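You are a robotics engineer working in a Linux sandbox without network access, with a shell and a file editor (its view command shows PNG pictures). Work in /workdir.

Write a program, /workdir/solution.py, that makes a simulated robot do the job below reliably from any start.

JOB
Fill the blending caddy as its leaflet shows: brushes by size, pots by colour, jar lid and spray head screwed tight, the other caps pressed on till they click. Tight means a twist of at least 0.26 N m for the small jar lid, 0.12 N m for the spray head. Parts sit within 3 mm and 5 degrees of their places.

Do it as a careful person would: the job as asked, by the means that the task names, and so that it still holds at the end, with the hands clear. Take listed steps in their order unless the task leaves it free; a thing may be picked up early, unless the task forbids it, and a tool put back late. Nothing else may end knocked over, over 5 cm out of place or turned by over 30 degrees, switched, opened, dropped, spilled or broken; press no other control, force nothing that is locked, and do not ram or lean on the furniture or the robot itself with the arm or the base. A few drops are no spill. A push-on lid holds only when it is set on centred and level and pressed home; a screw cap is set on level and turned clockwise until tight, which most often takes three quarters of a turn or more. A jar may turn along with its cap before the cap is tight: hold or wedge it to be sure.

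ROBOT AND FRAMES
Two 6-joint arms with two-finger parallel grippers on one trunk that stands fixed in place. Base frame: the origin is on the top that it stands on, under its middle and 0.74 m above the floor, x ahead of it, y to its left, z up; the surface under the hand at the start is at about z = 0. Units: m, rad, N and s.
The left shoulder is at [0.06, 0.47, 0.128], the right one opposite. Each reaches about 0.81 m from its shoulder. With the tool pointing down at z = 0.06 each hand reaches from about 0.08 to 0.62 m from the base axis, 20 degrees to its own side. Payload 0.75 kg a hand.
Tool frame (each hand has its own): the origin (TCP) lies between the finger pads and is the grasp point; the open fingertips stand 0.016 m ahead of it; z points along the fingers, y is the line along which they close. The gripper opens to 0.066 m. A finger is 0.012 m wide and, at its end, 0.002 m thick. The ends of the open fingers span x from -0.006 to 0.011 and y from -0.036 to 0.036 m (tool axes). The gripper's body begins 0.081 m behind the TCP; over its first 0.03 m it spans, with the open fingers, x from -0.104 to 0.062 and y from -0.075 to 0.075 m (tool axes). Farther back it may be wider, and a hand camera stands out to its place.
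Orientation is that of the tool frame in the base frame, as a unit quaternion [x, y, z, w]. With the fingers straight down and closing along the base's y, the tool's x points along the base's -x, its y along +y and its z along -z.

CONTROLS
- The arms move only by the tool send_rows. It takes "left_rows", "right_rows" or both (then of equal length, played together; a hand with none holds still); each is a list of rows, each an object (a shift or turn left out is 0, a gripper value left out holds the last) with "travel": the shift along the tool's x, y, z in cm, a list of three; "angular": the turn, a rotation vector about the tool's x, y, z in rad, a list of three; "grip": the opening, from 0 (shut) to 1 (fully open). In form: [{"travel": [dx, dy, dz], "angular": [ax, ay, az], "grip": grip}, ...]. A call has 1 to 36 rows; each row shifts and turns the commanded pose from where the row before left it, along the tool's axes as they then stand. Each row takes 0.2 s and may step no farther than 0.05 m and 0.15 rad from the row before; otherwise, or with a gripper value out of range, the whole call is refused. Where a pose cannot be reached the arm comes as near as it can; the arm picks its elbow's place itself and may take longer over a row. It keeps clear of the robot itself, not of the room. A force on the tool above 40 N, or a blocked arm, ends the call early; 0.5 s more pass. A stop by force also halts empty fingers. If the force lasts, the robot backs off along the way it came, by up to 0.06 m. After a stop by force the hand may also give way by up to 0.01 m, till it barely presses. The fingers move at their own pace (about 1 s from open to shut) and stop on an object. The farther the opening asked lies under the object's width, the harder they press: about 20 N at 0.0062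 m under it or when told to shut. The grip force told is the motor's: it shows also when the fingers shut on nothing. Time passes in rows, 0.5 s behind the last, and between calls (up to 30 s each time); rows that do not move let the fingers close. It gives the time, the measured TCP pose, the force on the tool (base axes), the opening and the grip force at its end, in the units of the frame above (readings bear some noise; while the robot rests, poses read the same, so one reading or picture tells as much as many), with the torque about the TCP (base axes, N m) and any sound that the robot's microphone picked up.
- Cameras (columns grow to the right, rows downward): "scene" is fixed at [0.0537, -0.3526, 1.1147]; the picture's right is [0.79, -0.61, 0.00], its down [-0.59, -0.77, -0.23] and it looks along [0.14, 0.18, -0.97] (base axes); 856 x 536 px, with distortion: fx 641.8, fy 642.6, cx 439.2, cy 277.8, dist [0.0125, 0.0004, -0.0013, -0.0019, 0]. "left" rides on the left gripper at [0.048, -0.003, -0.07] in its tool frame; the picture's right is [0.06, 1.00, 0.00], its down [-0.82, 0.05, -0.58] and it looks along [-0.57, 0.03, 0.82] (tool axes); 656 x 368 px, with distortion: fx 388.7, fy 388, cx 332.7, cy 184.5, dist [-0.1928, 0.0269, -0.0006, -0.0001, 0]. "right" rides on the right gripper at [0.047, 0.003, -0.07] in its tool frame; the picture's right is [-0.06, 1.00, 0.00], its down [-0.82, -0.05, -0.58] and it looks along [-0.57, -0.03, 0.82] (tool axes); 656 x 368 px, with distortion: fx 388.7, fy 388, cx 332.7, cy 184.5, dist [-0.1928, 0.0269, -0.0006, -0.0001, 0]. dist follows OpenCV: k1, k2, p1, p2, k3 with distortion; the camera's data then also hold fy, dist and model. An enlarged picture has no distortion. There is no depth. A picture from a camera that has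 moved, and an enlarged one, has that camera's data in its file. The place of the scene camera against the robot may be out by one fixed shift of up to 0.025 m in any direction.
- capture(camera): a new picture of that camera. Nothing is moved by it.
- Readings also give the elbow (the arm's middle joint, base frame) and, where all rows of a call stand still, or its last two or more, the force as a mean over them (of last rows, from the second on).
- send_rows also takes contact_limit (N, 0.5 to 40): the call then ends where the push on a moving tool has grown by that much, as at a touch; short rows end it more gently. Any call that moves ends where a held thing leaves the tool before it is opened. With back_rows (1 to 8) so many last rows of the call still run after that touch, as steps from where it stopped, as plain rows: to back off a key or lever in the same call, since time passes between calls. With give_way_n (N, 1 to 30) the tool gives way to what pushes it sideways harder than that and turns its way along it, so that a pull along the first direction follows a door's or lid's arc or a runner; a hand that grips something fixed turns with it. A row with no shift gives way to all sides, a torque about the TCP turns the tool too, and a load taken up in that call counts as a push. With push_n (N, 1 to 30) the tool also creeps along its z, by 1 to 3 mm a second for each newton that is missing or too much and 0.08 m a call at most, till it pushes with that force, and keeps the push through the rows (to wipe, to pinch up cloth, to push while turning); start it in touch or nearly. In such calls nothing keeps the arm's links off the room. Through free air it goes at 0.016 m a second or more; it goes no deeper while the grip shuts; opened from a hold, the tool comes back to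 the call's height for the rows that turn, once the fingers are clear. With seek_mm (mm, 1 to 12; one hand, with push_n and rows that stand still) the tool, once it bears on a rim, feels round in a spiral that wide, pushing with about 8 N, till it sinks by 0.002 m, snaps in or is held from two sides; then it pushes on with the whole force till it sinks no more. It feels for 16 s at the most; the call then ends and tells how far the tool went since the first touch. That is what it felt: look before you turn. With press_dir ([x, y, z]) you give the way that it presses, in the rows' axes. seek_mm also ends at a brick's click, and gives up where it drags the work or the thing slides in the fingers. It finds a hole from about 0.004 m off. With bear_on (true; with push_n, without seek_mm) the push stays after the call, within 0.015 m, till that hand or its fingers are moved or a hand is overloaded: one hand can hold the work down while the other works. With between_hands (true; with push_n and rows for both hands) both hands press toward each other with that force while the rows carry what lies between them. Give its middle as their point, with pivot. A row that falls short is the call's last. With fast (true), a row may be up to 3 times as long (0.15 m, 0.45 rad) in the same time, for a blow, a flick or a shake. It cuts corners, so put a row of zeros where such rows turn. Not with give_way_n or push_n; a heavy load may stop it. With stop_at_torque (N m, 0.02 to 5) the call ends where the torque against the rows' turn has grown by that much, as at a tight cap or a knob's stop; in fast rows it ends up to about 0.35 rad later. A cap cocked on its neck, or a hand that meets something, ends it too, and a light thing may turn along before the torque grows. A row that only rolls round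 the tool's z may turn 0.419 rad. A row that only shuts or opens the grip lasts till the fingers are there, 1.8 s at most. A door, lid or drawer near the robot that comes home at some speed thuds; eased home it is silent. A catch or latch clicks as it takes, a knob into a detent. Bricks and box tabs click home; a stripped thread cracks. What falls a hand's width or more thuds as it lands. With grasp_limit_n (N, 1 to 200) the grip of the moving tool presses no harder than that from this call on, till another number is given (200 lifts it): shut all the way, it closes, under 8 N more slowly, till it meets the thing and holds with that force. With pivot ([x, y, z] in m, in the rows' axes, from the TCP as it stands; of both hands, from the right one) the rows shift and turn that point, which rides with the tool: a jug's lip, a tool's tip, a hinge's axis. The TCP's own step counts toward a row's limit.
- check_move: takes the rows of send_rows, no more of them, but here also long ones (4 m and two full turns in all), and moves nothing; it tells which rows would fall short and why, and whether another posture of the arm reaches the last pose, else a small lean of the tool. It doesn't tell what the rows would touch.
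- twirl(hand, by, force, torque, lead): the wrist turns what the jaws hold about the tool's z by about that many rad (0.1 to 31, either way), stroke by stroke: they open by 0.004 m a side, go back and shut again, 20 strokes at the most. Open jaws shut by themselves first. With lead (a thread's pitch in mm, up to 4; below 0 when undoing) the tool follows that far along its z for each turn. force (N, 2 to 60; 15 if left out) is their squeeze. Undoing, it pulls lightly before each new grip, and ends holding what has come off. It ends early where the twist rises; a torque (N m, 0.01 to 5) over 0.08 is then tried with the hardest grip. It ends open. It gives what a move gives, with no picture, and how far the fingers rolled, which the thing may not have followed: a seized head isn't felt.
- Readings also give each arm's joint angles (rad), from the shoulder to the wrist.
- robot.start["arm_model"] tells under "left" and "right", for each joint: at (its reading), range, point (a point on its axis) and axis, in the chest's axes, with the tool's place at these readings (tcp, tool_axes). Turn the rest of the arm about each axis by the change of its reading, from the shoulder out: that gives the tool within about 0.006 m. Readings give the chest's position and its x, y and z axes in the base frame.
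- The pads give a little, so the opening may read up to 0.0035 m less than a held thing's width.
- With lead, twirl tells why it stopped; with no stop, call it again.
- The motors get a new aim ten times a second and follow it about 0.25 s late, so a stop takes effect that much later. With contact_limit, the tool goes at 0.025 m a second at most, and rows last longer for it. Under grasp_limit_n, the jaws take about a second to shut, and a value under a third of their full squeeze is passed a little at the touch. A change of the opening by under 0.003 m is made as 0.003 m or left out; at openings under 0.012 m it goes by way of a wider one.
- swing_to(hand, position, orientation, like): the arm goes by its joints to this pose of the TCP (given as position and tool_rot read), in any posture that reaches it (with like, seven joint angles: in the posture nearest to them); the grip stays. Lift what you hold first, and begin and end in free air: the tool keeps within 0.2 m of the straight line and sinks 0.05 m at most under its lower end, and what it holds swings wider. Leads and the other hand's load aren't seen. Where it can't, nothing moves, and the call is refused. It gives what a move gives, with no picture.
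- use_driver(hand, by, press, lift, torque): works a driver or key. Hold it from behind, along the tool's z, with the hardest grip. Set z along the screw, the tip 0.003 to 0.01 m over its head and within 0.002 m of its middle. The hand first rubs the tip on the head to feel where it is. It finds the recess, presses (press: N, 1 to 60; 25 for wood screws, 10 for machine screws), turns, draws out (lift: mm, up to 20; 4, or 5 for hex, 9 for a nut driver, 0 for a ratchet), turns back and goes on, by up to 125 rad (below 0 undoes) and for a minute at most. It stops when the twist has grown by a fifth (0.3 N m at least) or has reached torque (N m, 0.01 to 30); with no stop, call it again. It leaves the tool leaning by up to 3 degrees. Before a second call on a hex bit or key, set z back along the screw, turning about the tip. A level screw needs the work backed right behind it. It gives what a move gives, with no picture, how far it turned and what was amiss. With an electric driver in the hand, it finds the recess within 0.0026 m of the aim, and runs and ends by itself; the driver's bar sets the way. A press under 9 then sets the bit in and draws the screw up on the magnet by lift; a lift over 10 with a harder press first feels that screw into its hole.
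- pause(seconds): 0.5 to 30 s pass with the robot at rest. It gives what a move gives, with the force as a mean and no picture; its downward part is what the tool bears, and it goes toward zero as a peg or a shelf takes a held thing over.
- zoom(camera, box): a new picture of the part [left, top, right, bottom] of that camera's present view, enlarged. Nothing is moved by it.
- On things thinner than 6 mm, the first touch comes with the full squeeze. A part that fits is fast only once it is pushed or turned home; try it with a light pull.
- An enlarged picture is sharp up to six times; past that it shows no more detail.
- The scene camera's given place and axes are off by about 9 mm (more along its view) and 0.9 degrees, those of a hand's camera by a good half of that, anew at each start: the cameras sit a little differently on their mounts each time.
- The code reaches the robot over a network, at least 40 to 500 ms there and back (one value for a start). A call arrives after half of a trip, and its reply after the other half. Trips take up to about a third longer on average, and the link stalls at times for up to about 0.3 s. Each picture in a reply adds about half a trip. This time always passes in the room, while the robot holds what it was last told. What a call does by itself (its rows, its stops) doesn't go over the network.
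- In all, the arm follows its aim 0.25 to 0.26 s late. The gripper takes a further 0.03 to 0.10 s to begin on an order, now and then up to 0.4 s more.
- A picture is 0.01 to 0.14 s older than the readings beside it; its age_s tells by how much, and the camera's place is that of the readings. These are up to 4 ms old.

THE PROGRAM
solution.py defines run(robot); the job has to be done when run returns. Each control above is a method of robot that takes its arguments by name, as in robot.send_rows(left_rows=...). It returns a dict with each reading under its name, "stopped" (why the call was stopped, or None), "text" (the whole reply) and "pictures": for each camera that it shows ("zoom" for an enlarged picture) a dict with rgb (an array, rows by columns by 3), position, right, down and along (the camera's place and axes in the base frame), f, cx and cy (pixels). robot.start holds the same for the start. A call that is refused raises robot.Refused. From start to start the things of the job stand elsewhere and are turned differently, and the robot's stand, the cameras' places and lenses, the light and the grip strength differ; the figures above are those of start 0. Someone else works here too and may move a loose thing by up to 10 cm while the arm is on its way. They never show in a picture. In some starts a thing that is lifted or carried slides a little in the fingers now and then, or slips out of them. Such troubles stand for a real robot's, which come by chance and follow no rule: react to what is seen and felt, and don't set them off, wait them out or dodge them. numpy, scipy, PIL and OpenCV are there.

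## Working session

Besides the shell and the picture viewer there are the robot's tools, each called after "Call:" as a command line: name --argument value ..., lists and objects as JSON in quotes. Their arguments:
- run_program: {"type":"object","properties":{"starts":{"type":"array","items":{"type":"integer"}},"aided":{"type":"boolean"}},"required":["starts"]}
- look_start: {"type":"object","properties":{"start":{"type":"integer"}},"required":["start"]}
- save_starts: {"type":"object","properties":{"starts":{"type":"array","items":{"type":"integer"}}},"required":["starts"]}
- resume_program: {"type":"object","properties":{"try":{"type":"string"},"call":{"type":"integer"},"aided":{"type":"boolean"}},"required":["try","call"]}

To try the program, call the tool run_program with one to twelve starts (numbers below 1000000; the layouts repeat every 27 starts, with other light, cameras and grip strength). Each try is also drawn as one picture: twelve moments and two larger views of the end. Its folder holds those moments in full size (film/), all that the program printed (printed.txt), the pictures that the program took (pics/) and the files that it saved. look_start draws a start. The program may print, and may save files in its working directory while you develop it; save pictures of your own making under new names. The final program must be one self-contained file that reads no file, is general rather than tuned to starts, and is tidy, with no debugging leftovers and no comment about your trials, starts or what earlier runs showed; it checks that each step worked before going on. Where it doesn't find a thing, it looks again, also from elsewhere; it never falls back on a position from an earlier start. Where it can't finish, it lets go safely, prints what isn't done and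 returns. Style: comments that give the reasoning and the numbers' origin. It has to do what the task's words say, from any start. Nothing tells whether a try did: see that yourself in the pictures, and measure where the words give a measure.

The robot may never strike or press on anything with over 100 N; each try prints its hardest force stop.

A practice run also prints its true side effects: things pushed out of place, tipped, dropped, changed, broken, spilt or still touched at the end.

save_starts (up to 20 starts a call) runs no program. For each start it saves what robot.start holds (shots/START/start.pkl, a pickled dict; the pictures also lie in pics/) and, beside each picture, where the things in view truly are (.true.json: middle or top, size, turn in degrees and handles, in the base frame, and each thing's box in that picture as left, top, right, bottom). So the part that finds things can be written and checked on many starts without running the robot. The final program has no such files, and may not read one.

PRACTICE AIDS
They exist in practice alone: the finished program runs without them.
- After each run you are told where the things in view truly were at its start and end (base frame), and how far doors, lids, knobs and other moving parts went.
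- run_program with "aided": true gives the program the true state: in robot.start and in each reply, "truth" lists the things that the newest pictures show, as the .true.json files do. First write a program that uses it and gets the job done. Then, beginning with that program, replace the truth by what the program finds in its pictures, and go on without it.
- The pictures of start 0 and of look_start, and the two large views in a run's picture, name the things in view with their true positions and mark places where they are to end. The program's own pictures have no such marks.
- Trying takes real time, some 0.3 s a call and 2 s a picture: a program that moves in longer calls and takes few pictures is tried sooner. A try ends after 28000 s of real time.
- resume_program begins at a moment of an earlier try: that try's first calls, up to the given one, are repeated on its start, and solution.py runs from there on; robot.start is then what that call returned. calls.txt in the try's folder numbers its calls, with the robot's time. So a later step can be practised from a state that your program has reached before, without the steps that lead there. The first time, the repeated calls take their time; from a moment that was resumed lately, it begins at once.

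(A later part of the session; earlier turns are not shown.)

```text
[c6481 p629 sim 7233 real 8233 wait 7771] cpu 349 DROP:red brush/2 red brush:12- red brush:12- red brush:12- red brushx3 red brush:12- red brush:12- red brush:12- red brushx3 red brush:12- red brush:12- red brush:12- red brushx3 red brush:12- red brush:12- red brush:12- red brushx3 blue brush:12- blue brush:12- blue brush:12- blue brushx3 blue brush:12- blue brush:12- blue brush:12- blue brushx3 blue brush:12- blue brush:12- blue brush:12- blue brushx3 blue brush:12- blue brush:12- blue brush:12- blue brushx3 blue brush:12- blue brush:12- blue brush:12- blue brushx3 green brush:12- green brush:12- green brush:12- green brushx3 cup:1+ seek:jar lid jar lidx2 T0.36 closed jar:2+ spray head:3+ T0.22 teal pot:2+ teal potx3 seek:blue lid seek:white lid final:bridge,black brush,red brush,blue brush,white brush black brush:1+
rouble: the blue brush does not go in.
c4203 SKIPPING 5 attempts with the blue brush have failed
c4638 Trouble: the green brush does not go in.
c5087 Trouble: the left arm fell short by 0.059 m.
c5684 Trouble: neither hand can get at the bridge.
c5712 Trouble: neither hand can get at the bridge.
c5739 Trouble: neither hand can get at the bridge.
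c5766 Trouble: neither hand can get at the bridge.
c5793 Trouble: neither hand can get at the bridge.
c5793 SKIPPING 5 attempts with the bridge have failed
c6036 Trouble: the fingers closed to 0 mm on the blue brush.
c6119 Trouble: the blue brush is nowhere to be seen.
c6198 Trouble: the blue brush is nowhere to be seen.
c6278 Trouble: the blue brush is nowhere to be seen.
c6355 Trouble: the blue brush is nowhere to be seen.
c6355 SKIPPING 5 attempts with the blue brush have failed
c6366 Trouble: neither hand can get at the white brush.
c6396 Trouble: neither hand can get at the white brush.
c6423 Trouble: neither hand can get at the white brush.
c6451 Trouble: neither hand can get at the white brush.
c6479 Trouble: neither hand can get at the white brush.
c6479 SKIPPING 5 attempts with the white brush have failed
c6480 The caddy is filled.

start 53: the program ran to its end; ended at 1959 s after 1283 calls; force stops 0; side effects: none; picture: runs/053_start53/film.png
truly, at the start (base frame, m): blending caddy middle [0.212, -0.233, 0.045], turned -176.0 degrees; white paint pot middle [0.297, -0.072, 0.022], turned 102.0 degrees; teal paint pot middle [0.164, 0.046, 0.022], turned 170.0 degrees; blue paint pot middle [0.235, -0.079, 0.022], turned 11.0 degrees; purple paint pot middle [0.25, 0.005, 0.022], turned 127.0 degrees; small mist bottle middle [0.566, -0.095, 0.037], turned 159.0 degrees; small retarder jar middle [0.469, 0.16, 0.031], turned -37.0 degrees; rinse cup middle [0.508, 0.034, 0.033], turned -8.0 degrees; brush bridge middle [0.316, -0.405, 0.005], turned -6.0 degrees; white blending brush middle [0.318, -0.574, 0.018], turned 90.0 degrees; green blending brush middle [0.319, -0.471, 0.019], turned 90.0 degrees; blue blending brush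 middle [0.322, -0.681, 0.02], turned 90.0 degrees; red blending brush middle [0.324, -0.524, 0.021], turned 90.0 degrees; black blending brush middle [0.327, -0.628, 0.021], turned 90.0 degrees; white pot lid middle [0.241, 0.091, 0.006], turned -94.0 degrees; teal pot lid middle [0.364, -0.034, 0.006], turned -94.0 degrees
truly, at the end (base frame, m): blending caddy middle [0.212, -0.233, 0.045], turned -176.0 degrees; white paint pot middle [0.305, -0.161, 0.034], turned 92.0 degrees; teal paint pot middle [0.24, -0.167, 0.034], turned 40.0 degrees; blue paint pot middle [0.173, -0.171, 0.034], turned 17.0 degrees; purple paint pot middle [0.107, -0.176, 0.034], turned 148.0 degrees; small mist bottle middle [0.302, -0.23, 0.049], turned 176.0 degrees; small retarder jar middle [0.212, -0.237, 0.043], turned 123.0 degrees; rinse cup middle [0.123, -0.243, 0.045], turned 146.0 degrees; brush bridge middle [0.218, -0.309, 0.079], turned -176.0 degrees; white blending brush middle [0.311, -0.3, 0.116], turned -176.0 degrees; green blending brush middle [0.275, -0.305, 0.117], turned -175.0 degrees; blue blending brush middle [0.234, -0.307, 0.119], turned -172.0 degrees; red blending brush middle [0.186, -0.31, 0.122], turned -176.0 degrees; black blending brush middle [0.131, -0.317, 0.124], turned -176.0 degrees; white pot lid middle [0.305, -0.161, 0.053], turned 121.0 degrees; teal pot lid middle [0.24, -0.167, 0.053], turned 30.0 degrees
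whi 1.6/2/-0 | gre 1.7/0/1 | blu 1.3/0/4 | red 2.1/2/-0 | bla 3.7/3/-0
[c1283 p163 sim 1959 real 2226 wait 1978] cpu 103 DROP:jar/0 T0.36 closed jar:2+ spray head:1+ T0.28 seek:purple lid purple lidx2 seek:teal lid final:
c495 Trouble: dropped the jar on purpose.
c1282 The caddy is filled.

start 47: the program ran to its end; ended at 2198 s after 1401 calls; force stops 0; side effects: none; picture: runs/053_start47/film.png
truly, at the start (base frame, m): blending caddy middle [0.295, -0.22, 0.045], turned -90.0 degrees; white paint pot middle [0.288, -0.03, 0.022], turned -162.0 degrees; teal paint pot middle [0.099, 0.027, 0.022], turned -125.0 degrees; blue paint pot middle [0.101, -0.118, 0.022], turned -105.0 degrees; purple paint pot middle [0.224, 0.029, 0.022], turned -107.0 degrees; small mist bottle middle [0.577, 0.199, 0.037], turned 101.0 degrees; small retarder jar middle [0.356, 0.153, 0.031], turned 27.0 degrees; rinse cup middle [0.479, 0.113, 0.033], turned -25.0 degrees; brush bridge middle [0.345, -0.405, 0.005], turned 0.0 degrees; white blending brush middle [0.298, -0.557, 0.018], turned 90.0 degrees; green blending brush middle [0.299, -0.454, 0.019], turned 90.0 degrees; blue blending brush middle [0.301, -0.664, 0.02], turned 90.0 degrees; red blending brush middle [0.303, -0.507, 0.021], turned 90.0 degrees; black blending brush middle [0.306, -0.611, 0.021], turned 90.0 degrees; white pot lid middle [0.269, 0.102, 0.006], turned -80.0 degrees; teal pot lid middle [0.378, 0.003, 0.006], turned -90.0 degrees
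truly, at the end (base frame, m): blending caddy middle [0.295, -0.22, 0.045], turned -90.0 degrees; white paint pot middle [0.23, -0.121, 0.034], turned 96.0 degrees; teal paint pot middle [0.23, -0.186, 0.034], turned -108.0 degrees; blue paint pot middle [0.231, -0.253, 0.034], turned -149.0 degrees; purple paint pot middle [0.23, -0.318, 0.034], turned -139.0 degrees; small mist bottle middle [0.298, -0.129, 0.049], turned -142.0 degrees; small retarder jar middle [0.297, -0.22, 0.043], turned -93.0 degrees; rinse cup middle [0.298, -0.309, 0.045], turned -116.0 degrees; brush bridge middle [0.37, -0.219, 0.079], turned -90.0 degrees; white blending brush middle [0.371, -0.125, 0.116], turned 84.0 degrees; green blending brush middle [0.369, -0.164, 0.117], turned 92.0 degrees; blue blending brush middle [0.371, -0.206, 0.119], turned 90.0 degrees; red blending brush middle [0.373, -0.254, 0.122], turned 91.0 degrees; black blending brush middle [0.37, -0.312, 0.124], turned 90.0 degrees; white pot lid middle [0.23, -0.121, 0.053], turned 176.0 degrees; teal pot lid middle [0.23, -0.186, 0.053], turned -135.0 degrees
whi 0.9/0/-6 | gre 1.4/0/2 | blu 1.3/2/0 | red 3.0/2/1 | bla 1.9/2/0
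[c1401 p268 sim 2197 real 2403 wait 2141] cpu 118 DROP:green brush/0 T0.25 seek:white lid seek:white lid white lidx2 final:jar lid
c97 Trouble: the jar lid is not where it was.
c399 Trouble: dropped the green brush on purpose.
c643 Trouble: neither hand can get at the jar lid.
c672 Trouble: neither hand can get at the jar lid.
c701 Trouble: neither hand can get at the jar lid.
c730 Trouble: neither hand can get at the jar lid.
c760 Trouble: neither hand can get at the jar lid.
c760 SKIPPING 5 attempts with the jar lid have failed
c1281 Trouble: neither hand can get at the jar lid.
c1310 Trouble: neither hand can get at the jar lid.
c1340 Trouble: neither hand can get at the jar lid.
c1369 Trouble: neither hand can get at the jar lid.
c1399 Trouble: neither hand can get at the jar lid.
c1399 SKIPPING 5 attempts with the jar lid have failed
c1400 The caddy is filled.

start 50: the program ran to its end; ended at 2475 s after 1526 calls; force stops 0; side effects: none; picture: runs/053_start50/film.png
truly, at the start (base frame, m): blending caddy middle [0.295, -0.27, 0.045], turned -90.0 degrees; white paint pot middle [0.227, -0.086, 0.022], turned -96.0 degrees; teal paint pot middle [0.175, -0.014, 0.022], turned -127.0 degrees; blue paint pot middle [0.056, -0.123, 0.022], turned -136.0 degrees; purple paint pot middle [0.288, -0.005, 0.022], turned -91.0 degrees; small mist bottle middle [0.541, -0.104, 0.037], turned -96.0 degrees; small retarder jar middle [0.39, 0.087, 0.031], turned -105.0 degrees; rinse cup middle [0.552, -0.241, 0.033], turned 151.0 degrees; brush bridge middle [0.334, -0.469, 0.005], turned 0.0 degrees; white blending brush middle [0.316, -0.628, 0.018], turned 91.0 degrees; green blending brush middle [0.315, -0.525, 0.019], turned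 91.0 degrees; blue blending brush middle [0.321, -0.735, 0.02], turned 91.0 degrees; red blending brush middle [0.32, -0.578, 0.021], turned 91.0 degrees; black blending brush middle [0.325, -0.682, 0.021], turned 91.0 degrees; white pot lid middle [0.304, 0.089, 0.006], turned -86.0 degrees; teal pot lid middle [0.375, -0.085, 0.006], turned -97.0 degrees
truly, at the end (base frame, m): blending caddy middle [0.295, -0.27, 0.045], turned -90.0 degrees; white paint pot middle [0.23, -0.172, 0.034], turned -141.0 degrees; teal paint pot middle [0.229, -0.237, 0.034], turned 158.0 degrees; blue paint pot middle [0.23, -0.303, 0.034], turned 103.0 degrees; purple paint pot middle [0.23, -0.37, 0.034], turned -1.0 degrees; small mist bottle middle [0.297, -0.18, 0.049], turned 129.0 degrees; small retarder jar middle [0.297, -0.27, 0.043], turned 59.0 degrees; rinse cup middle [0.297, -0.36, 0.045], turned 166.0 degrees; brush bridge middle [0.37, -0.269, 0.079], turned -90.0 degrees; white blending brush middle [0.367, -0.172, 0.116], turned 88.0 degrees; green blending brush middle [0.369, -0.213, 0.117], turned 90.0 degrees; blue blending brush middle [0.369, -0.254, 0.119], turned 91.0 degrees; red blending brush middle [0.37, -0.304, 0.122], turned 92.0 degrees; black blending brush middle [0.37, -0.357, 0.124], turned 100.0 degrees; white pot lid middle [0.23, -0.172, 0.053], turned 170.0 degrees; teal pot lid middle [0.229, -0.237, 0.053], turned -97.0 degrees
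whi 4.8/3/-2 | gre 1.3/0/0 | blu 1.7/0/1 | red 0.4/0/2 | bla 3.4/3/10
[c1526 p266 sim 2474 real 2792 wait 2488] cpu 153 DROP:black brush/0 T0.43 closed jar:2+ spray head:1+ T0.21 seek:overcap seek:purple lid seek:blue lid final:black brush
c155 Trouble: dropped the black brush on purpose.
c741 Trouble: the right arm was stopped: stopped in row 4 (right hand): the held thing left the tool; the commanded pose is now the measured one.
c1351 Trouble: the black brush is nowhere to be seen.
c1429 Trouble: the black brush is nowhere to be seen.
c1525 The caddy is filled.

start 43: the program ran to its end; ended at 1843 s after 1332 calls; force stops 0; side effects: none; picture: runs/053_start43/film.png
truly, at the start (base frame, m): blending caddy middle [0.271, -0.12, 0.045], turned -93.0 degrees; white paint pot middle [0.284, 0.066, 0.022], turned -90.0 degrees; teal paint pot middle [0.201, 0.092, 0.022], turned 84.0 degrees; blue paint pot middle [0.093, 0.083, 0.022], turned -157.0 degrees; purple paint pot middle [0.296, 0.151, 0.022], turned 5.0 degrees; small mist bottle middle [0.573, 0.018, 0.037], turned -138.0 degrees; small retarder jar middle [0.359, 0.218, 0.031], turned -80.0 degrees; rinse cup middle [0.58, -0.063, 0.033], turned 142.0 degrees; brush bridge middle [0.335, -0.313, 0.005], turned -4.0 degrees; white blending brush middle [0.315, -0.475, 0.018], turned 89.0 degrees; green blending brush middle [0.318, -0.372, 0.019], turned 89.0 degrees; blue blending brush middle [0.316, -0.582, 0.02], turned 89.0 degrees; red blending brush middle [0.322, -0.426, 0.021], turned 89.0 degrees; black blending brush middle [0.322, -0.53, 0.021], turned 89.0 degrees; white pot lid middle [0.239, 0.221, 0.006], turned 29.0 degrees; teal pot lid middle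 [0.356, 0.072, 0.006], turned -95.0 degrees
truly, at the end (base frame, m): blending caddy middle [0.271, -0.12, 0.045], turned -93.0 degrees; white paint pot middle [0.211, -0.019, 0.034], turned -139.0 degrees; teal paint pot middle [0.209, -0.084, 0.034], turned 58.0 degrees; blue paint pot middle [0.204, -0.15, 0.034], turned 96.0 degrees; purple paint pot middle [0.202, -0.215, 0.034], turned -80.0 degrees; small mist bottle middle [0.279, -0.03, 0.049], turned 81.0 degrees; small retarder jar middle [0.274, -0.121, 0.043], turned 135.0 degrees; rinse cup middle [0.27, -0.209, 0.045], turned 100.0 degrees; brush bridge middle [0.347, -0.123, 0.079], turned -93.0 degrees; white blending brush middle [0.352, -0.028, 0.116], turned 98.0 degrees; green blending brush middle [0.349, -0.066, 0.117], turned 86.0 degrees; blue blending brush middle [0.348, -0.109, 0.119], turned 87.0 degrees; red blending brush middle [0.345, -0.156, 0.122], turned 87.0 degrees; black blending brush middle [0.344, -0.216, 0.124], turned 89.0 degrees; white pot lid middle [0.211, -0.019, 0.053], turned -79.0 degrees; teal pot lid middle [0.209, -0.084, 0.053], turned -112.0 degrees
whi 1.9/0/11 | gre 0.7/0/-1 | blu 1.6/0/-0 | red 1.4/0/-0 | bla 3.4/3/2 | purple lid (-302.9 -77.1 -47.3)/0
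[c1332 p160 sim 1843 real 2179 wait 1928] cpu 102 T0.39 spray head:1+ T0.24 DROP:teal pot/1 final:
c974 Trouble: the right arm was stopped: stopped in row 7 (right hand): the held thing left the tool; the commanded pose is now the measured one.
c1075 Trouble: dropped the teal pot on purpose.
c1331 The caddy is filled.

start 54: the program ran to its end; ended at 2090 s after 1461 calls; force stops 0; side effects: none; picture: runs/053_start54/film.png
truly, at the start (base frame, m): blending caddy middle [0.295, -0.17, 0.045], turned -90.0 degrees; white paint pot middle [0.265, 0.032, 0.022], turned -83.0 degrees; teal paint pot middle [0.208, 0.104, 0.022], turned -146.0 degrees; blue paint pot middle [0.17, 0.043, 0.022], turned -89.0 degrees; purple paint pot middle [0.282, 0.102, 0.022], turned -91.0 degrees; small mist bottle middle [0.459, 0.052, 0.037], turned -173.0 degrees; small retarder jar middle [0.407, 0.203, 0.031], turned -96.0 degrees; rinse cup middle [0.477, -0.259, 0.033], turned -83.0 degrees; brush bridge middle [0.345, -0.355, 0.005], turned 0.0 degrees; white blending brush middle [0.343, -0.514, 0.018], turned 88.0 degrees; green blending brush middle [0.348, -0.411, 0.019], turned 88.0 degrees; blue blending brush middle [0.341, -0.621, 0.02], turned 88.0 degrees; red blending brush middle [0.351, -0.465, 0.021], turned 88.0 degrees; black blending brush middle [0.349, -0.569, 0.021], turned 88.0 degrees; white pot lid middle [0.309, 0.18, 0.006], turned -82.0 degrees; teal pot lid middle [0.357, 0.02, 0.006], turned -90.0 degrees
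truly, at the end (base frame, m): blending caddy middle [0.295, -0.17, 0.045], turned -90.0 degrees; white paint pot middle [0.23, -0.07, 0.034], turned -162.0 degrees; teal paint pot middle [0.229, -0.136, 0.034], turned -104.0 degrees; blue paint pot middle [0.229, -0.203, 0.034], turned -180.0 degrees; purple paint pot middle [0.229, -0.27, 0.034], turned 162.0 degrees; small mist bottle middle [0.297, -0.08, 0.049], turned -113.0 degrees; small retarder jar middle [0.297, -0.171, 0.043], turned 112.0 degrees; rinse cup middle [0.297, -0.261, 0.045], turned -99.0 degrees; brush bridge middle [0.369, -0.17, 0.079], turned -90.0 degrees; white blending brush middle [0.368, -0.075, 0.116], turned 90.0 degrees; green blending brush middle [0.368, -0.113, 0.117], turned 84.0 degrees; blue blending brush middle [0.37, -0.155, 0.119], turned 90.0 degrees; red blending brush middle [0.368, -0.204, 0.122], turned 91.0 degrees; black blending brush middle [0.369, -0.26, 0.124], turned 91.0 degrees; white pot lid middle [0.23, -0.07, 0.053], turned 159.0 degrees; teal pot lid middle [0.229, -0.136, 0.053], turned -105.0 degrees
whi 2.2/0/0 | gre 2.1/0/-6 | blu 0.1/0/0 | red 1.9/0/1 | bla 0.8/0/1
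[c1461 p190 sim 2089 real 2428 wait 2169] cpu 109 bottle:1+ T0.42 T0.22 DROP:teal pot/2 final:
c1070 Trouble: the right arm was stopped: stopped in row 4 (right hand): the held thing left the tool; the commanded pose is now the measured one.
c1141 Trouble: dropped the teal pot on purpose.
c1181 Trouble: the left arm was stopped: stopped in row 4 (left hand): the held thing left the tool; the commanded pose is now the measured one.
c1249 Trouble: the right arm was stopped: stopped in row 1 (right hand): the held thing left the tool; the commanded pose is now the measured one.
c1458 A picture is left out: the right arm fell short by 0.718 m.
c1460 The caddy is filled.
```

```bash
cd /workdir; ls; ls runs | tail -20; wc -l src/*.py dev/trace.py; cat tmp/lg.sh tmp/rw.sh
```

```text
build.py
data
dev
pics
runs
shots
solution.py
src
start0
tmp
052_start18
052_start19
052_start20
052_start21
052_start22
052_start23
052_start24
052_start25
053_start28
053_start30
053_start32
053_start33
053_start36
053_start39
053_start40
053_start43
053_start47
053_start50
053_start53
053_start54
   116 src/10_head.py
   319 src/20_arm.py
   262 src/30_view.py
   406 src/40_shapes.py
   167 src/50_space.py
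   105 src/60_find.py
   180 src/65_relief.py
   309 src/70_cell.py
   350 src/80_hands.py
   394 src/90_job.py
   178 dev/trace.py
  2786 total
#!/bin/bash
# compact view of a log: lg.sh RUN [from-call [to-call]]
awk -v a=${2:-0} -v b=${3:-99999} '{c=substr($1,2)+0; if(c>=a&&c<=b) print}' /workdir/runs/$1/log.txt | sed 's/ t[0-9]* / /; s/   */ /g; s/the \(left\|right\) tool went.*//' | grep -v '^c[0-9]* ==' | grep -v 'insert' | awk '{printf "%s%s", ($2=="take"||$2=="!!!"?"\n":" |"), ($2=="take"||$2=="!!!"?$0:substr($0,index($0,$2)))}' | sed 's/descend touch/d/g; s/turned ([^)]*)//g; s/merit /m/g; s/in hand/ih/g; s/seat moved//g; s/side ([^)]*)//g; s/clicked before //g; s/  */ /g; s/BLOCKED/B/g'; echo
#!/bin/bash
awk -v a=$2 -v b=$3 '{c=substr($1,2)+0; if(c>=a&&c<=b) print}' /workdir/runs/$1/raw.txt | sed 's/ t[0-9.]* / /; s/send_poses //; s/,//g' | cut -c1-${4:-150}
```

```bash
cd /workdir; cat src/90_job.py
```

```text
# ------------------------------------------------------------------------------------------------
# Seating parts, pressing caps on and screwing them tight
# ------------------------------------------------------------------------------------------------

# Where to try next, around the aim, if a part has landed on a rim. Holes are 1 mm wider than parts.
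NUDGES = np.vstack([1.3 * MM * circle(5)[[0, 2, 4, 1, 3]], 2.6 * MM * circle(7)[[0, 3, 6, 2, 5, 1, 4]]])
# The way of a collar onto a neck whose rim it has landed on: aside and up from there (mm) and its
# tilt (deg). Tipped, one side of it goes down beside the neck, is drawn against it and stood up.
HOOK = np.array([(0, 4, 0), (4.5, 3, 12), (4.5, 1, 12), (4.5, -0.5, 12), (4.5, -2, 12), (2.5, -2, 12), (0.5, -2, 12),
                 (-1.5, -2, 12), (-3.5, -2, 12), (-3.5, -1.5, 8.4), (-3.5, -1.5, 4.8), (-3.5, -1.5, 1.2),
                 (-3.5, -1.5, -2.4), (-3.5, -3.5, -2.4), (0, -4, 0)])
FOOT_HOLD = 4 * MM * Z     # the TCP on a vessel's axis when the fingertips reach 20 mm up from its foot
ROLL = 130 * DEG           # one stroke of the wrist


class Unscrewed(Trouble):
    """A cap has come up without its vessel."""


def downward(force):
    return np.r_[-force * Z, 0, 0, 0]


def clicked(arm):
    return 'snap' in arm.heard or 'click' in arm.heard


class Fitter(Hands):

    def aim(self, arm, seat):
        """One picture shows the held part and the caddy. It gives the tool pose for a seat in it."""
        view = self.picture(arm)
        if self.sight_held(arm, view) < arm.held.bar:
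            raise Trouble(f'the {arm.held.name} does not sit in the fingers as it should')
        return self.tool_for(arm, self.sight_caddy(arm, view) @ seat)

    def press(self, arm, tool):
        """Push a cap down, harder and harder, till it clicks. That takes 8 to 12 N if it is centred."""
        for force in (8, 13, 18):
            if not clicked(arm):
                arm.guide(shift((arm.tool - tool)[2, 3] * Z) @ tool, touching=True, load=downward(force))
        arm.guide(shift((arm.tool - tool)[2, 3] * Z) @ tool, touching=True)
        arm.held.snaps = not clicked(arm)

    def settle(self, arm, tool, touch):
        """Lower the held part till it rests, and tell whether it is in."""
        part = arm.held
        height = self.descend(arm, tool, touch)
        if part.snaps and height < part.gates[-1] + 3 * MM:
            self.press(arm, tool)
            return not part.snaps
        return DEEPEST < height < part.rest

    def tap(self, arm, tool, rim):
        """Lift the held part off a rim and set it down again at a new aim."""
        for pose in (shift((arm.tool - tool)[:3, 3] * [1, 1, 0]) @ tool, tool):
            arm.guide(shift((rim + 5 * MM) * Z) @ pose)
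        return self.settle(arm, tool, rim + MM)

    def hook(self, arm, tool, rim):
        """Work the spray head's collar over the neck, from a side on which there is room to tip it."""
        base, sides = shift(rim * Z) @ tool, circle(8)[:, None]
        aside, up, tilt = HOOK.T[..., None]
        lips = (base @ arm.grasp)[:3, 3] + 10.5 * MM * sides    # the collar's inner radius
        tilts = twist(tilt * DEG * np.dstack([np.cross(Z, sides), 0 * sides]))
        ways = shift((aside * sides + up * Z) * MM) @ about(lips, tilts) @ base
        space = Space(arm, self.obstacles(arm, self.parts[arm.held.vessel]), arm.opening)
        room = space.room(arm.angles_for(ways)).min(1)
        way = ways[np.argmax(np.minimum(room, 6 * MM) + self.random.uniform(0, 2 * MM, len(room)))]
        if room.max() > 0:
            arm.follow(arm.line(*way[:2]), speed=0.5, free=False)
            for pose, angle in zip(way[2:], tilt[2:, 0]):
                arm.guide(pose, touching=angle < 6)
        return self.settle(arm, tool, rim)

    def work_in(self, arm, tool):
        """Get the held part off the rim that it has landed on, and in. It tells whether that worked."""
        part, rim = arm.held, (arm.tool - tool)[2, 3]
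        if not 0 < rim < part.gates[0] + 4 * MM:
            return False
        if rim < part.gates[-1] + 4 * MM and part.shape is SPRAY_HEAD:
            return any(self.hook(arm, shift(nudge) @ tool, rim) for nudge in (0 * Z, 0 * Z, *NUDGES[:5]))
        if rim < part.gates[-1] + 4 * MM and (part.snaps or part.vessel):
            # Feeling round for the way in overshoots about as far as it had to go.
            arm.seek()
            tool = shift((arm.tool - tool)[:3, 3] * [0.5, 0.5, 0]) @ tool
            return self.settle(arm, tool, (arm.tool - tool)[2, 3])
        # Anything taller than a cap would swing in the fingers under that much force.
        return any(self.tap(arm, shift(nudge) @ tool, rim) for nudge in NUDGES)

    def insert(self, arm, seat):
        """Lower the held part through its gates. If it does not go in, raise it and aim afresh."""
        part, arm.heard = arm.held, ''
        doubt = 5 * MM if isinstance(part.shape, Brush) else MM    # how well its lower end is known
        for _ in range(3):
            tool = self.aim(arm, seat)
            if self.settle(arm, tool, part.gates[0] + doubt) or self.work_in(arm, tool):
                return
            arm.follow(arm.line(shift((part.gates[0] + LIFT) * Z) @ tool), speed=0.5)
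        raise Trouble(f'the {part.name} does not go in')

    def put_down(self, arm, stop):
        if not self.over_seat(arm.held, stop):
            return super().put_down(arm, stop)
        seat = inverse(self.caddy) @ stop
        self.carry(arm, stop)
        self.insert(arm, seat)
        self.release(arm, self.caddy @ seat)

    def run_down(self, arm):
        """Turn a cap clockwise on a vessel in its well, pressing lightly, stroke by stroke."""
        cap, base = arm.held, arm.tool
        centre, middle = (base @ arm.grasp)[:3, 3], 24
        turns = np.arange(-middle, middle + 1) * 5 * DEG
        angles = arm.angles_for(about(centre, turn(2, turns)) @ base)
        opening = arm.hold.width + 10 * MM
        free = Space(arm, self.obstacles(arm, self.parts[cap.vessel]), opening).room(angles) > 4 * MM
        smooth = abs(np.diff(angles, axis=0)).max(1) < 0.3
        first = middle + int(np.cumprod(free[middle + 1:] & smooth[middle:]).sum())
        last = middle - int(np.cumprod(free[middle - 1::-1] & smooth[middle - 1::-1]).sum())
        if first - last < 4:
            raise Trouble(f'there is no room to turn the {cap.name}')
        at, turned, sunk = middle, 0, 0
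        thread = max(centre[2] - self.seat_of(cap)[2, 3], 0)    # if the hand sinks more, it has slid down the cap

        def poses(indices):
            return shift(sunk * Z) @ about(centre, turn(2, turns[indices])) @ base

        # By 330 degrees the thread has surely taken, and the vessel begins to turn along.
        while turned < 330 * DEG:
            if at > last:
                arm.follow(arm.line(*poses(np.arange(at, last - 1, -1))), speed=0.5, free=False, load=downward(7))
                turned, sunk = turned + turns[at] - turns[last], max((arm.tool - base)[2, 3], -thread)
                arm.guide(poses(last), touching=True)
            at = first if turned < 330 * DEG else middle
            arm.grip(opening)
            arm.follow(arm.line(*poses(np.arange(last, at + 1))))
            arm.guide(poses(at))
            arm.guide(poses(at))
            arm.grip(0)
            if not arm.holds_its_width():
                raise Trouble(f'the fingers lost the {cap.name}')

    @contextlib.contextmanager
    def joined(self, arm):
        """Take the held cap and its vessel for one part. If the other hand then finds no vessel
        under the cap, the thread has not taken, and they are two again."""
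        cap, hold, grasp, origin = arm.held, arm.hold, arm.grasp, arm.origin
        if not cap.vessel:
            yield
            return
        vessel, apart, lower = self.parts[cap.vessel], dict(vars(cap)), shift(-CAPPED[cap.shape].height * Z)
        cap.join(vessel)
        arm.hold, arm.origin, vessel.pose = hold.at(inverse(lower) @ hold.pose), vessel.pose, None
        arm.first_grasp = arm.grasp = grasp @ lower
        try:
            yield
        except Unscrewed:
            vars(cap).update(apart)
            arm.hold, arm.first_grasp, arm.grasp, arm.origin = hold, grasp, grasp, origin
            vessel.pose, vessel.lost, vessel.seated = self.seat_of(vessel), True, False
            raise

    def meeting(self, arm, helper):
        """Postures in which one hand holds a vessel about level and the other is ready to take its foot."""
        side = np.sign(helper.shoulder[1, 3])
        x, y, z, yaw, tilt, spin = grid([0.3, 0.36, 0.42], [-0.04, 0.04], [0.26, 0.33], [-20, 0, 20],
                                        [80, 90, 100], np.arange(12) * 30).T
        vessels = shift(np.c_[x, y, z]) @ turn(2, yaw * DEG) @ turn(0, side * tilt * DEG) @ turn(2, spin * DEG)
        holding = arm.angles_for(vessels @ inverse(arm.grasp))
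        # The helper's wrist rolls round the vessel's axis, so any roll will do to begin with.
        ready = solve_angles(inverse(helper.base) @ vessels @ shift(FOOT_HOLD - BACK_OFF * Z))
        ready[:, 5] = -ROLL / 2
        with self.imagined(parked=helper):
            room = self.space(arm).room(holding)
        with self.imagined(parked=arm):
            stroke = ready[:, None] + np.linspace(0, ROLL, 5)[:, None] * np.eye(6)[5]
            room = np.minimum(room, self.space(helper, FULL_OPENING).room(stroke).min(1))
        merit = np.where(room > 0.015, arm.ease(holding) + helper.ease(ready) + np.minimum(ready[:, 4], 0.8)
                         - 0.5 * span(holding, arm.angles), -9)
        best = merit.argmax()
        if merit[best] == -9:
            raise Trouble('there is no room for the hands to meet')
        return holding[best], ready[best]

    def sight_foot(self, helper, vessel, pose):
        """The two arms disagree by up to 5 mm, so the helper looks for itself."""
        fit = Fit([self.picture(helper)], vessel.shape, pose, [0.004, 0.004, 1e-4, 3 * MM, 3 * MM, 2 * MM],
                  (25, 14, 9, 5, 3, 2))
        return fit.pose if fit.share > 0.4 else pose

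    def centre_on_foot(self, helper, pose):
        """Put the open fingers round the foot of a vessel, along its axis."""
        now = helper.tool
        tool = shift(spot(pose, FOOT_HOLD) - now[:3, 3]) @ about(now[:3, 3], swing(now[:3, 2], pose[:3, 2])) @ now
        tool = tool @ shift(-MM * X)    # a little toward the middle of the pads
        if length((tool - now)[:3, 3]) > 0.02:
            helper.follow(helper.line(tool @ shift(-0.03 * Z), tool @ shift(-6 * MM * Z)), speed=0.7)
            helper.guide(tool @ shift(-3 * MM * Z))
        helper.guide(tool)
        helper.guide(tool)

    def twist_tight(self, arm, helper):
        """Roll the held vessel against its cap in steps. It tells the greatest lasting twist.

        The moment read includes the wrist's friction, which is measured with open fingers first.
        A running thread bumps every 30 degrees, so only a twist that lasts that long counts.
        """
        vessel, lasting = arm.held, [0]
        pose = self.sight_foot(helper, vessel, arm.tool @ arm.grasp)
        helper.hold = Hold(helper, None, vessel.shape.foot, FULL_OPENING)
        self.centre_on_foot(helper, pose)
        for _ in range(6):
            pose = self.sight_foot(helper, vessel, pose)
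            self.centre_on_foot(helper, pose)
            friction = np.mean([helper.roll(0.06) for _ in range(3)][1:])
            helper.grip(0)
            if not helper.holds_its_width():
                raise (Unscrewed if helper.opening < 6 * MM else Trouble)(f'the {helper.name} hand found no foot to hold')
            twists, done = [0, 0], False
            while helper.readings[5] < ROLL / 2 and not done:
                twists.append(helper.roll(0.13) - friction)
                lasting.append(max(np.median(twists[-4:]), min(twists[-2:]) - 0.05))
                # From about 0.15 N m over the twist asked, the cap rolls out of the other hand.
                done = lasting[-1] > vessel.tight + 0.09 or np.sum(np.array(lasting) > vessel.tight + 0.04) > 5
            helper.roll(-0.03)
            if done:
                break
            helper.grip(FULL_OPENING)
            helper.roll(-ROLL / 2 - helper.readings[5])
        self.back_off(helper)
        return max(lasting)

    def tighten(self, arm):
        """A vessel turns along in its well long before its cap is tight. So it is lifted out by
        the cap, the other hand takes its foot and twists it tight, and it is put back."""
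        helper, vessel = self.other(arm), arm.held
        arm.follow(arm.line(shift((CADDY.TOP - CADDY.FLOOR + LIFT) * Z) @ arm.tool), speed=0.5)
        with self.joined(arm):
            self.sight_held(arm, self.picture(arm))
            holding, ready = self.meeting(arm, helper)
            self.go(arm, holding)
            self.go(helper, ready, FULL_OPENING)
            # The twist read is up to a fifth too high.
            if self.twist_tight(arm, helper) < 1.2 * vessel.tight:
                raise Trouble(f'the {vessel.name} does not get tight')
        vessel.tight = 0
        self.park(helper)
        self.carry(arm, self.seat_of(vessel))
        self.insert(arm, vessel.seat)


# ------------------------------------------------------------------------------------------------
# The job
# ------------------------------------------------------------------------------------------------

ATTEMPTS = 8


class Job(Fitter):

    def is_home(self, part):
        """Whether a part is done with and in its seat. The seats leave no more play than the 3 mm and
        5 degrees allowed, so the limits only have to tell inside from outside, whatever a picture misses."""
        off = inverse(self.seat_of(part)) @ part.pose
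        facing = np.cos(heading(off[:3, 0]) - part.shape.spins).max()
        return (not part.tight and not part.snaps and length(off[:3, 3]) < 7 * MM
                and min(off[2, 2], facing) > np.cos(8 * DEG))

    def seen_seated(self, views, part, bar):
        """Measure a part that has been left in its seat, and tell whether it is still there."""
        fit = Fit(views, part.shape, part.pose, [0.025, 0.025, 0.02, 2 * MM, 2 * MM, MM], (12, 8, 5, 3, 2),
                  self.things(part), part.pose @ shift(part.shape.top / 3 * Z))
        if len(fit.hits) < 10 * len(views):    # it is all but hidden
            return True
        part.pose = fit.pose
        return merit_of(fit, views, part, 0.9) > bar and self.is_home(part)

    def install(self, part):
        """Bring a part into its seat, make it fast, and look whether it stays there."""
        if not self.is_home(part):
            arm = self.fetch(part)
            # What is taken in its seat isn't pulled out: a cap may be half fast, and a brush only needs turning.
            if not self.over_seat(part, arm.origin):
                self.lift(arm)
                self.carry(arm, self.seat_of(part))
            self.insert(arm, part.seat)
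            if part.vessel:
                self.run_down(arm)
            if part.tight:
                self.tighten(arm)
            self.release(arm, self.seat_of(part))
            if not self.seen_seated([self.picture(arm)], part, part.bar):
                raise Trouble(f'the {part.name} is not seen in its seat')
        part.seated = True

    def stage(self, part):
        """The brushes will stand 0.2 m high. What they would cut off is moved out beforehand."""
        with self.imagined(self.later(part)):
            late = self.best_take(part)
        if len(part.shape.rests) and late < EASY and self.best_take(part) > late + 0.3:
            self.relay(part, *self.plan_relay(part))

    def recover(self, skip):
        """After trouble, find out what the hands hold, and free them."""
        for arm in self.arms:
            if arm.hold is not None:
                arm.take_hold()
            if arm.held is not None and not arm.holds_its_width():
                part, pose, arm.held = arm.held, arm.tool @ arm.grasp, None
                part.pose = pose if self.over_seat(part, pose) else shift(arm.tool[:3, 3] * [1, 1, 0]) @ part.shape.attitudes[0]
            if arm.held is None and arm.hold is not None:
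                self.back_off(arm)
        for arm in self.arms:
            if arm.held is not None:
                with contextlib.suppress(Trouble):
                    self.lift(arm)
                self.park(self.other(arm))
                self.set_aside(arm, skip)

    def free_hands(self):
        for skip in range(4):
            try:
                return self.recover(skip)
            except (Trouble, self.robot.Refused) as trouble:
                print(f'Trouble: {trouble}.')
        for arm in self.arms:
            if arm.held is not None:
                self.let_down(arm)

    def attempt(self, step, part):
        """Try a step with a part, and tell whether it went without trouble. After trouble, neither
        the part nor the caddy is taken to be where it was."""
        try:
            if self.jostled:
                self.find_caddy()
            if part.lost:
                self.search(part)
            step(part)
            return True
        except (Trouble, self.robot.Refused) as trouble:
            print(f'Trouble: {trouble}.')
            self.jostled = part.lost = True
            part.bar *= 0.7    # if a poor look raised a false alarm, it must not do so for ever
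            self.free_hands()
            return False

    def to_do(self):
        return [part for part in self.parts.values() if not part.seated]

    def prepare(self):
        """Find everything, and clear the way."""
        self.calibrate()
        self.take_stock()
        for part in sorted(self.to_do(), key=lambda part: not part.lost):
            any(self.attempt(self.stage, part) for _ in range(3))

    def fill(self):
        attempts = collections.Counter()
        while self.to_do():
            part = self.to_do()[0]
            if attempts[part] == ATTEMPTS:
                raise Trouble(f'{ATTEMPTS} attempts with the {part.name} have failed')
            attempts[part] += 1
            self.attempt(self.install, part)

    def look_again(self):
        """Later work may have knocked a part out of its seat."""
        self.find_caddy()
        parts = [part for part in self.parts.values() if part.pose is not None]
        views = self.look_round(parts, 6)
        for part in parts:
            part.seated = self.seen_seated(views, part, 0.1)
            part.lost = not part.seated

    def withdraw(self):
        """Leave both hands clear."""
        for arm in self.arms:
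            with contextlib.suppress(Trouble, self.robot.Refused):
                self.park(arm)


def run(robot):
    job = Job(robot)
    try:
        job.prepare()
        job.fill()
        job.look_again()
        job.fill()
    except (Trouble, robot.Refused) as trouble:
        print(f'Giving up: {trouble}.')
    job.withdraw()
    missing = [part.name for part in job.to_do()]
    print('Not done: ' + ', '.join(missing) + '.' if missing else 'The caddy is filled.')
```

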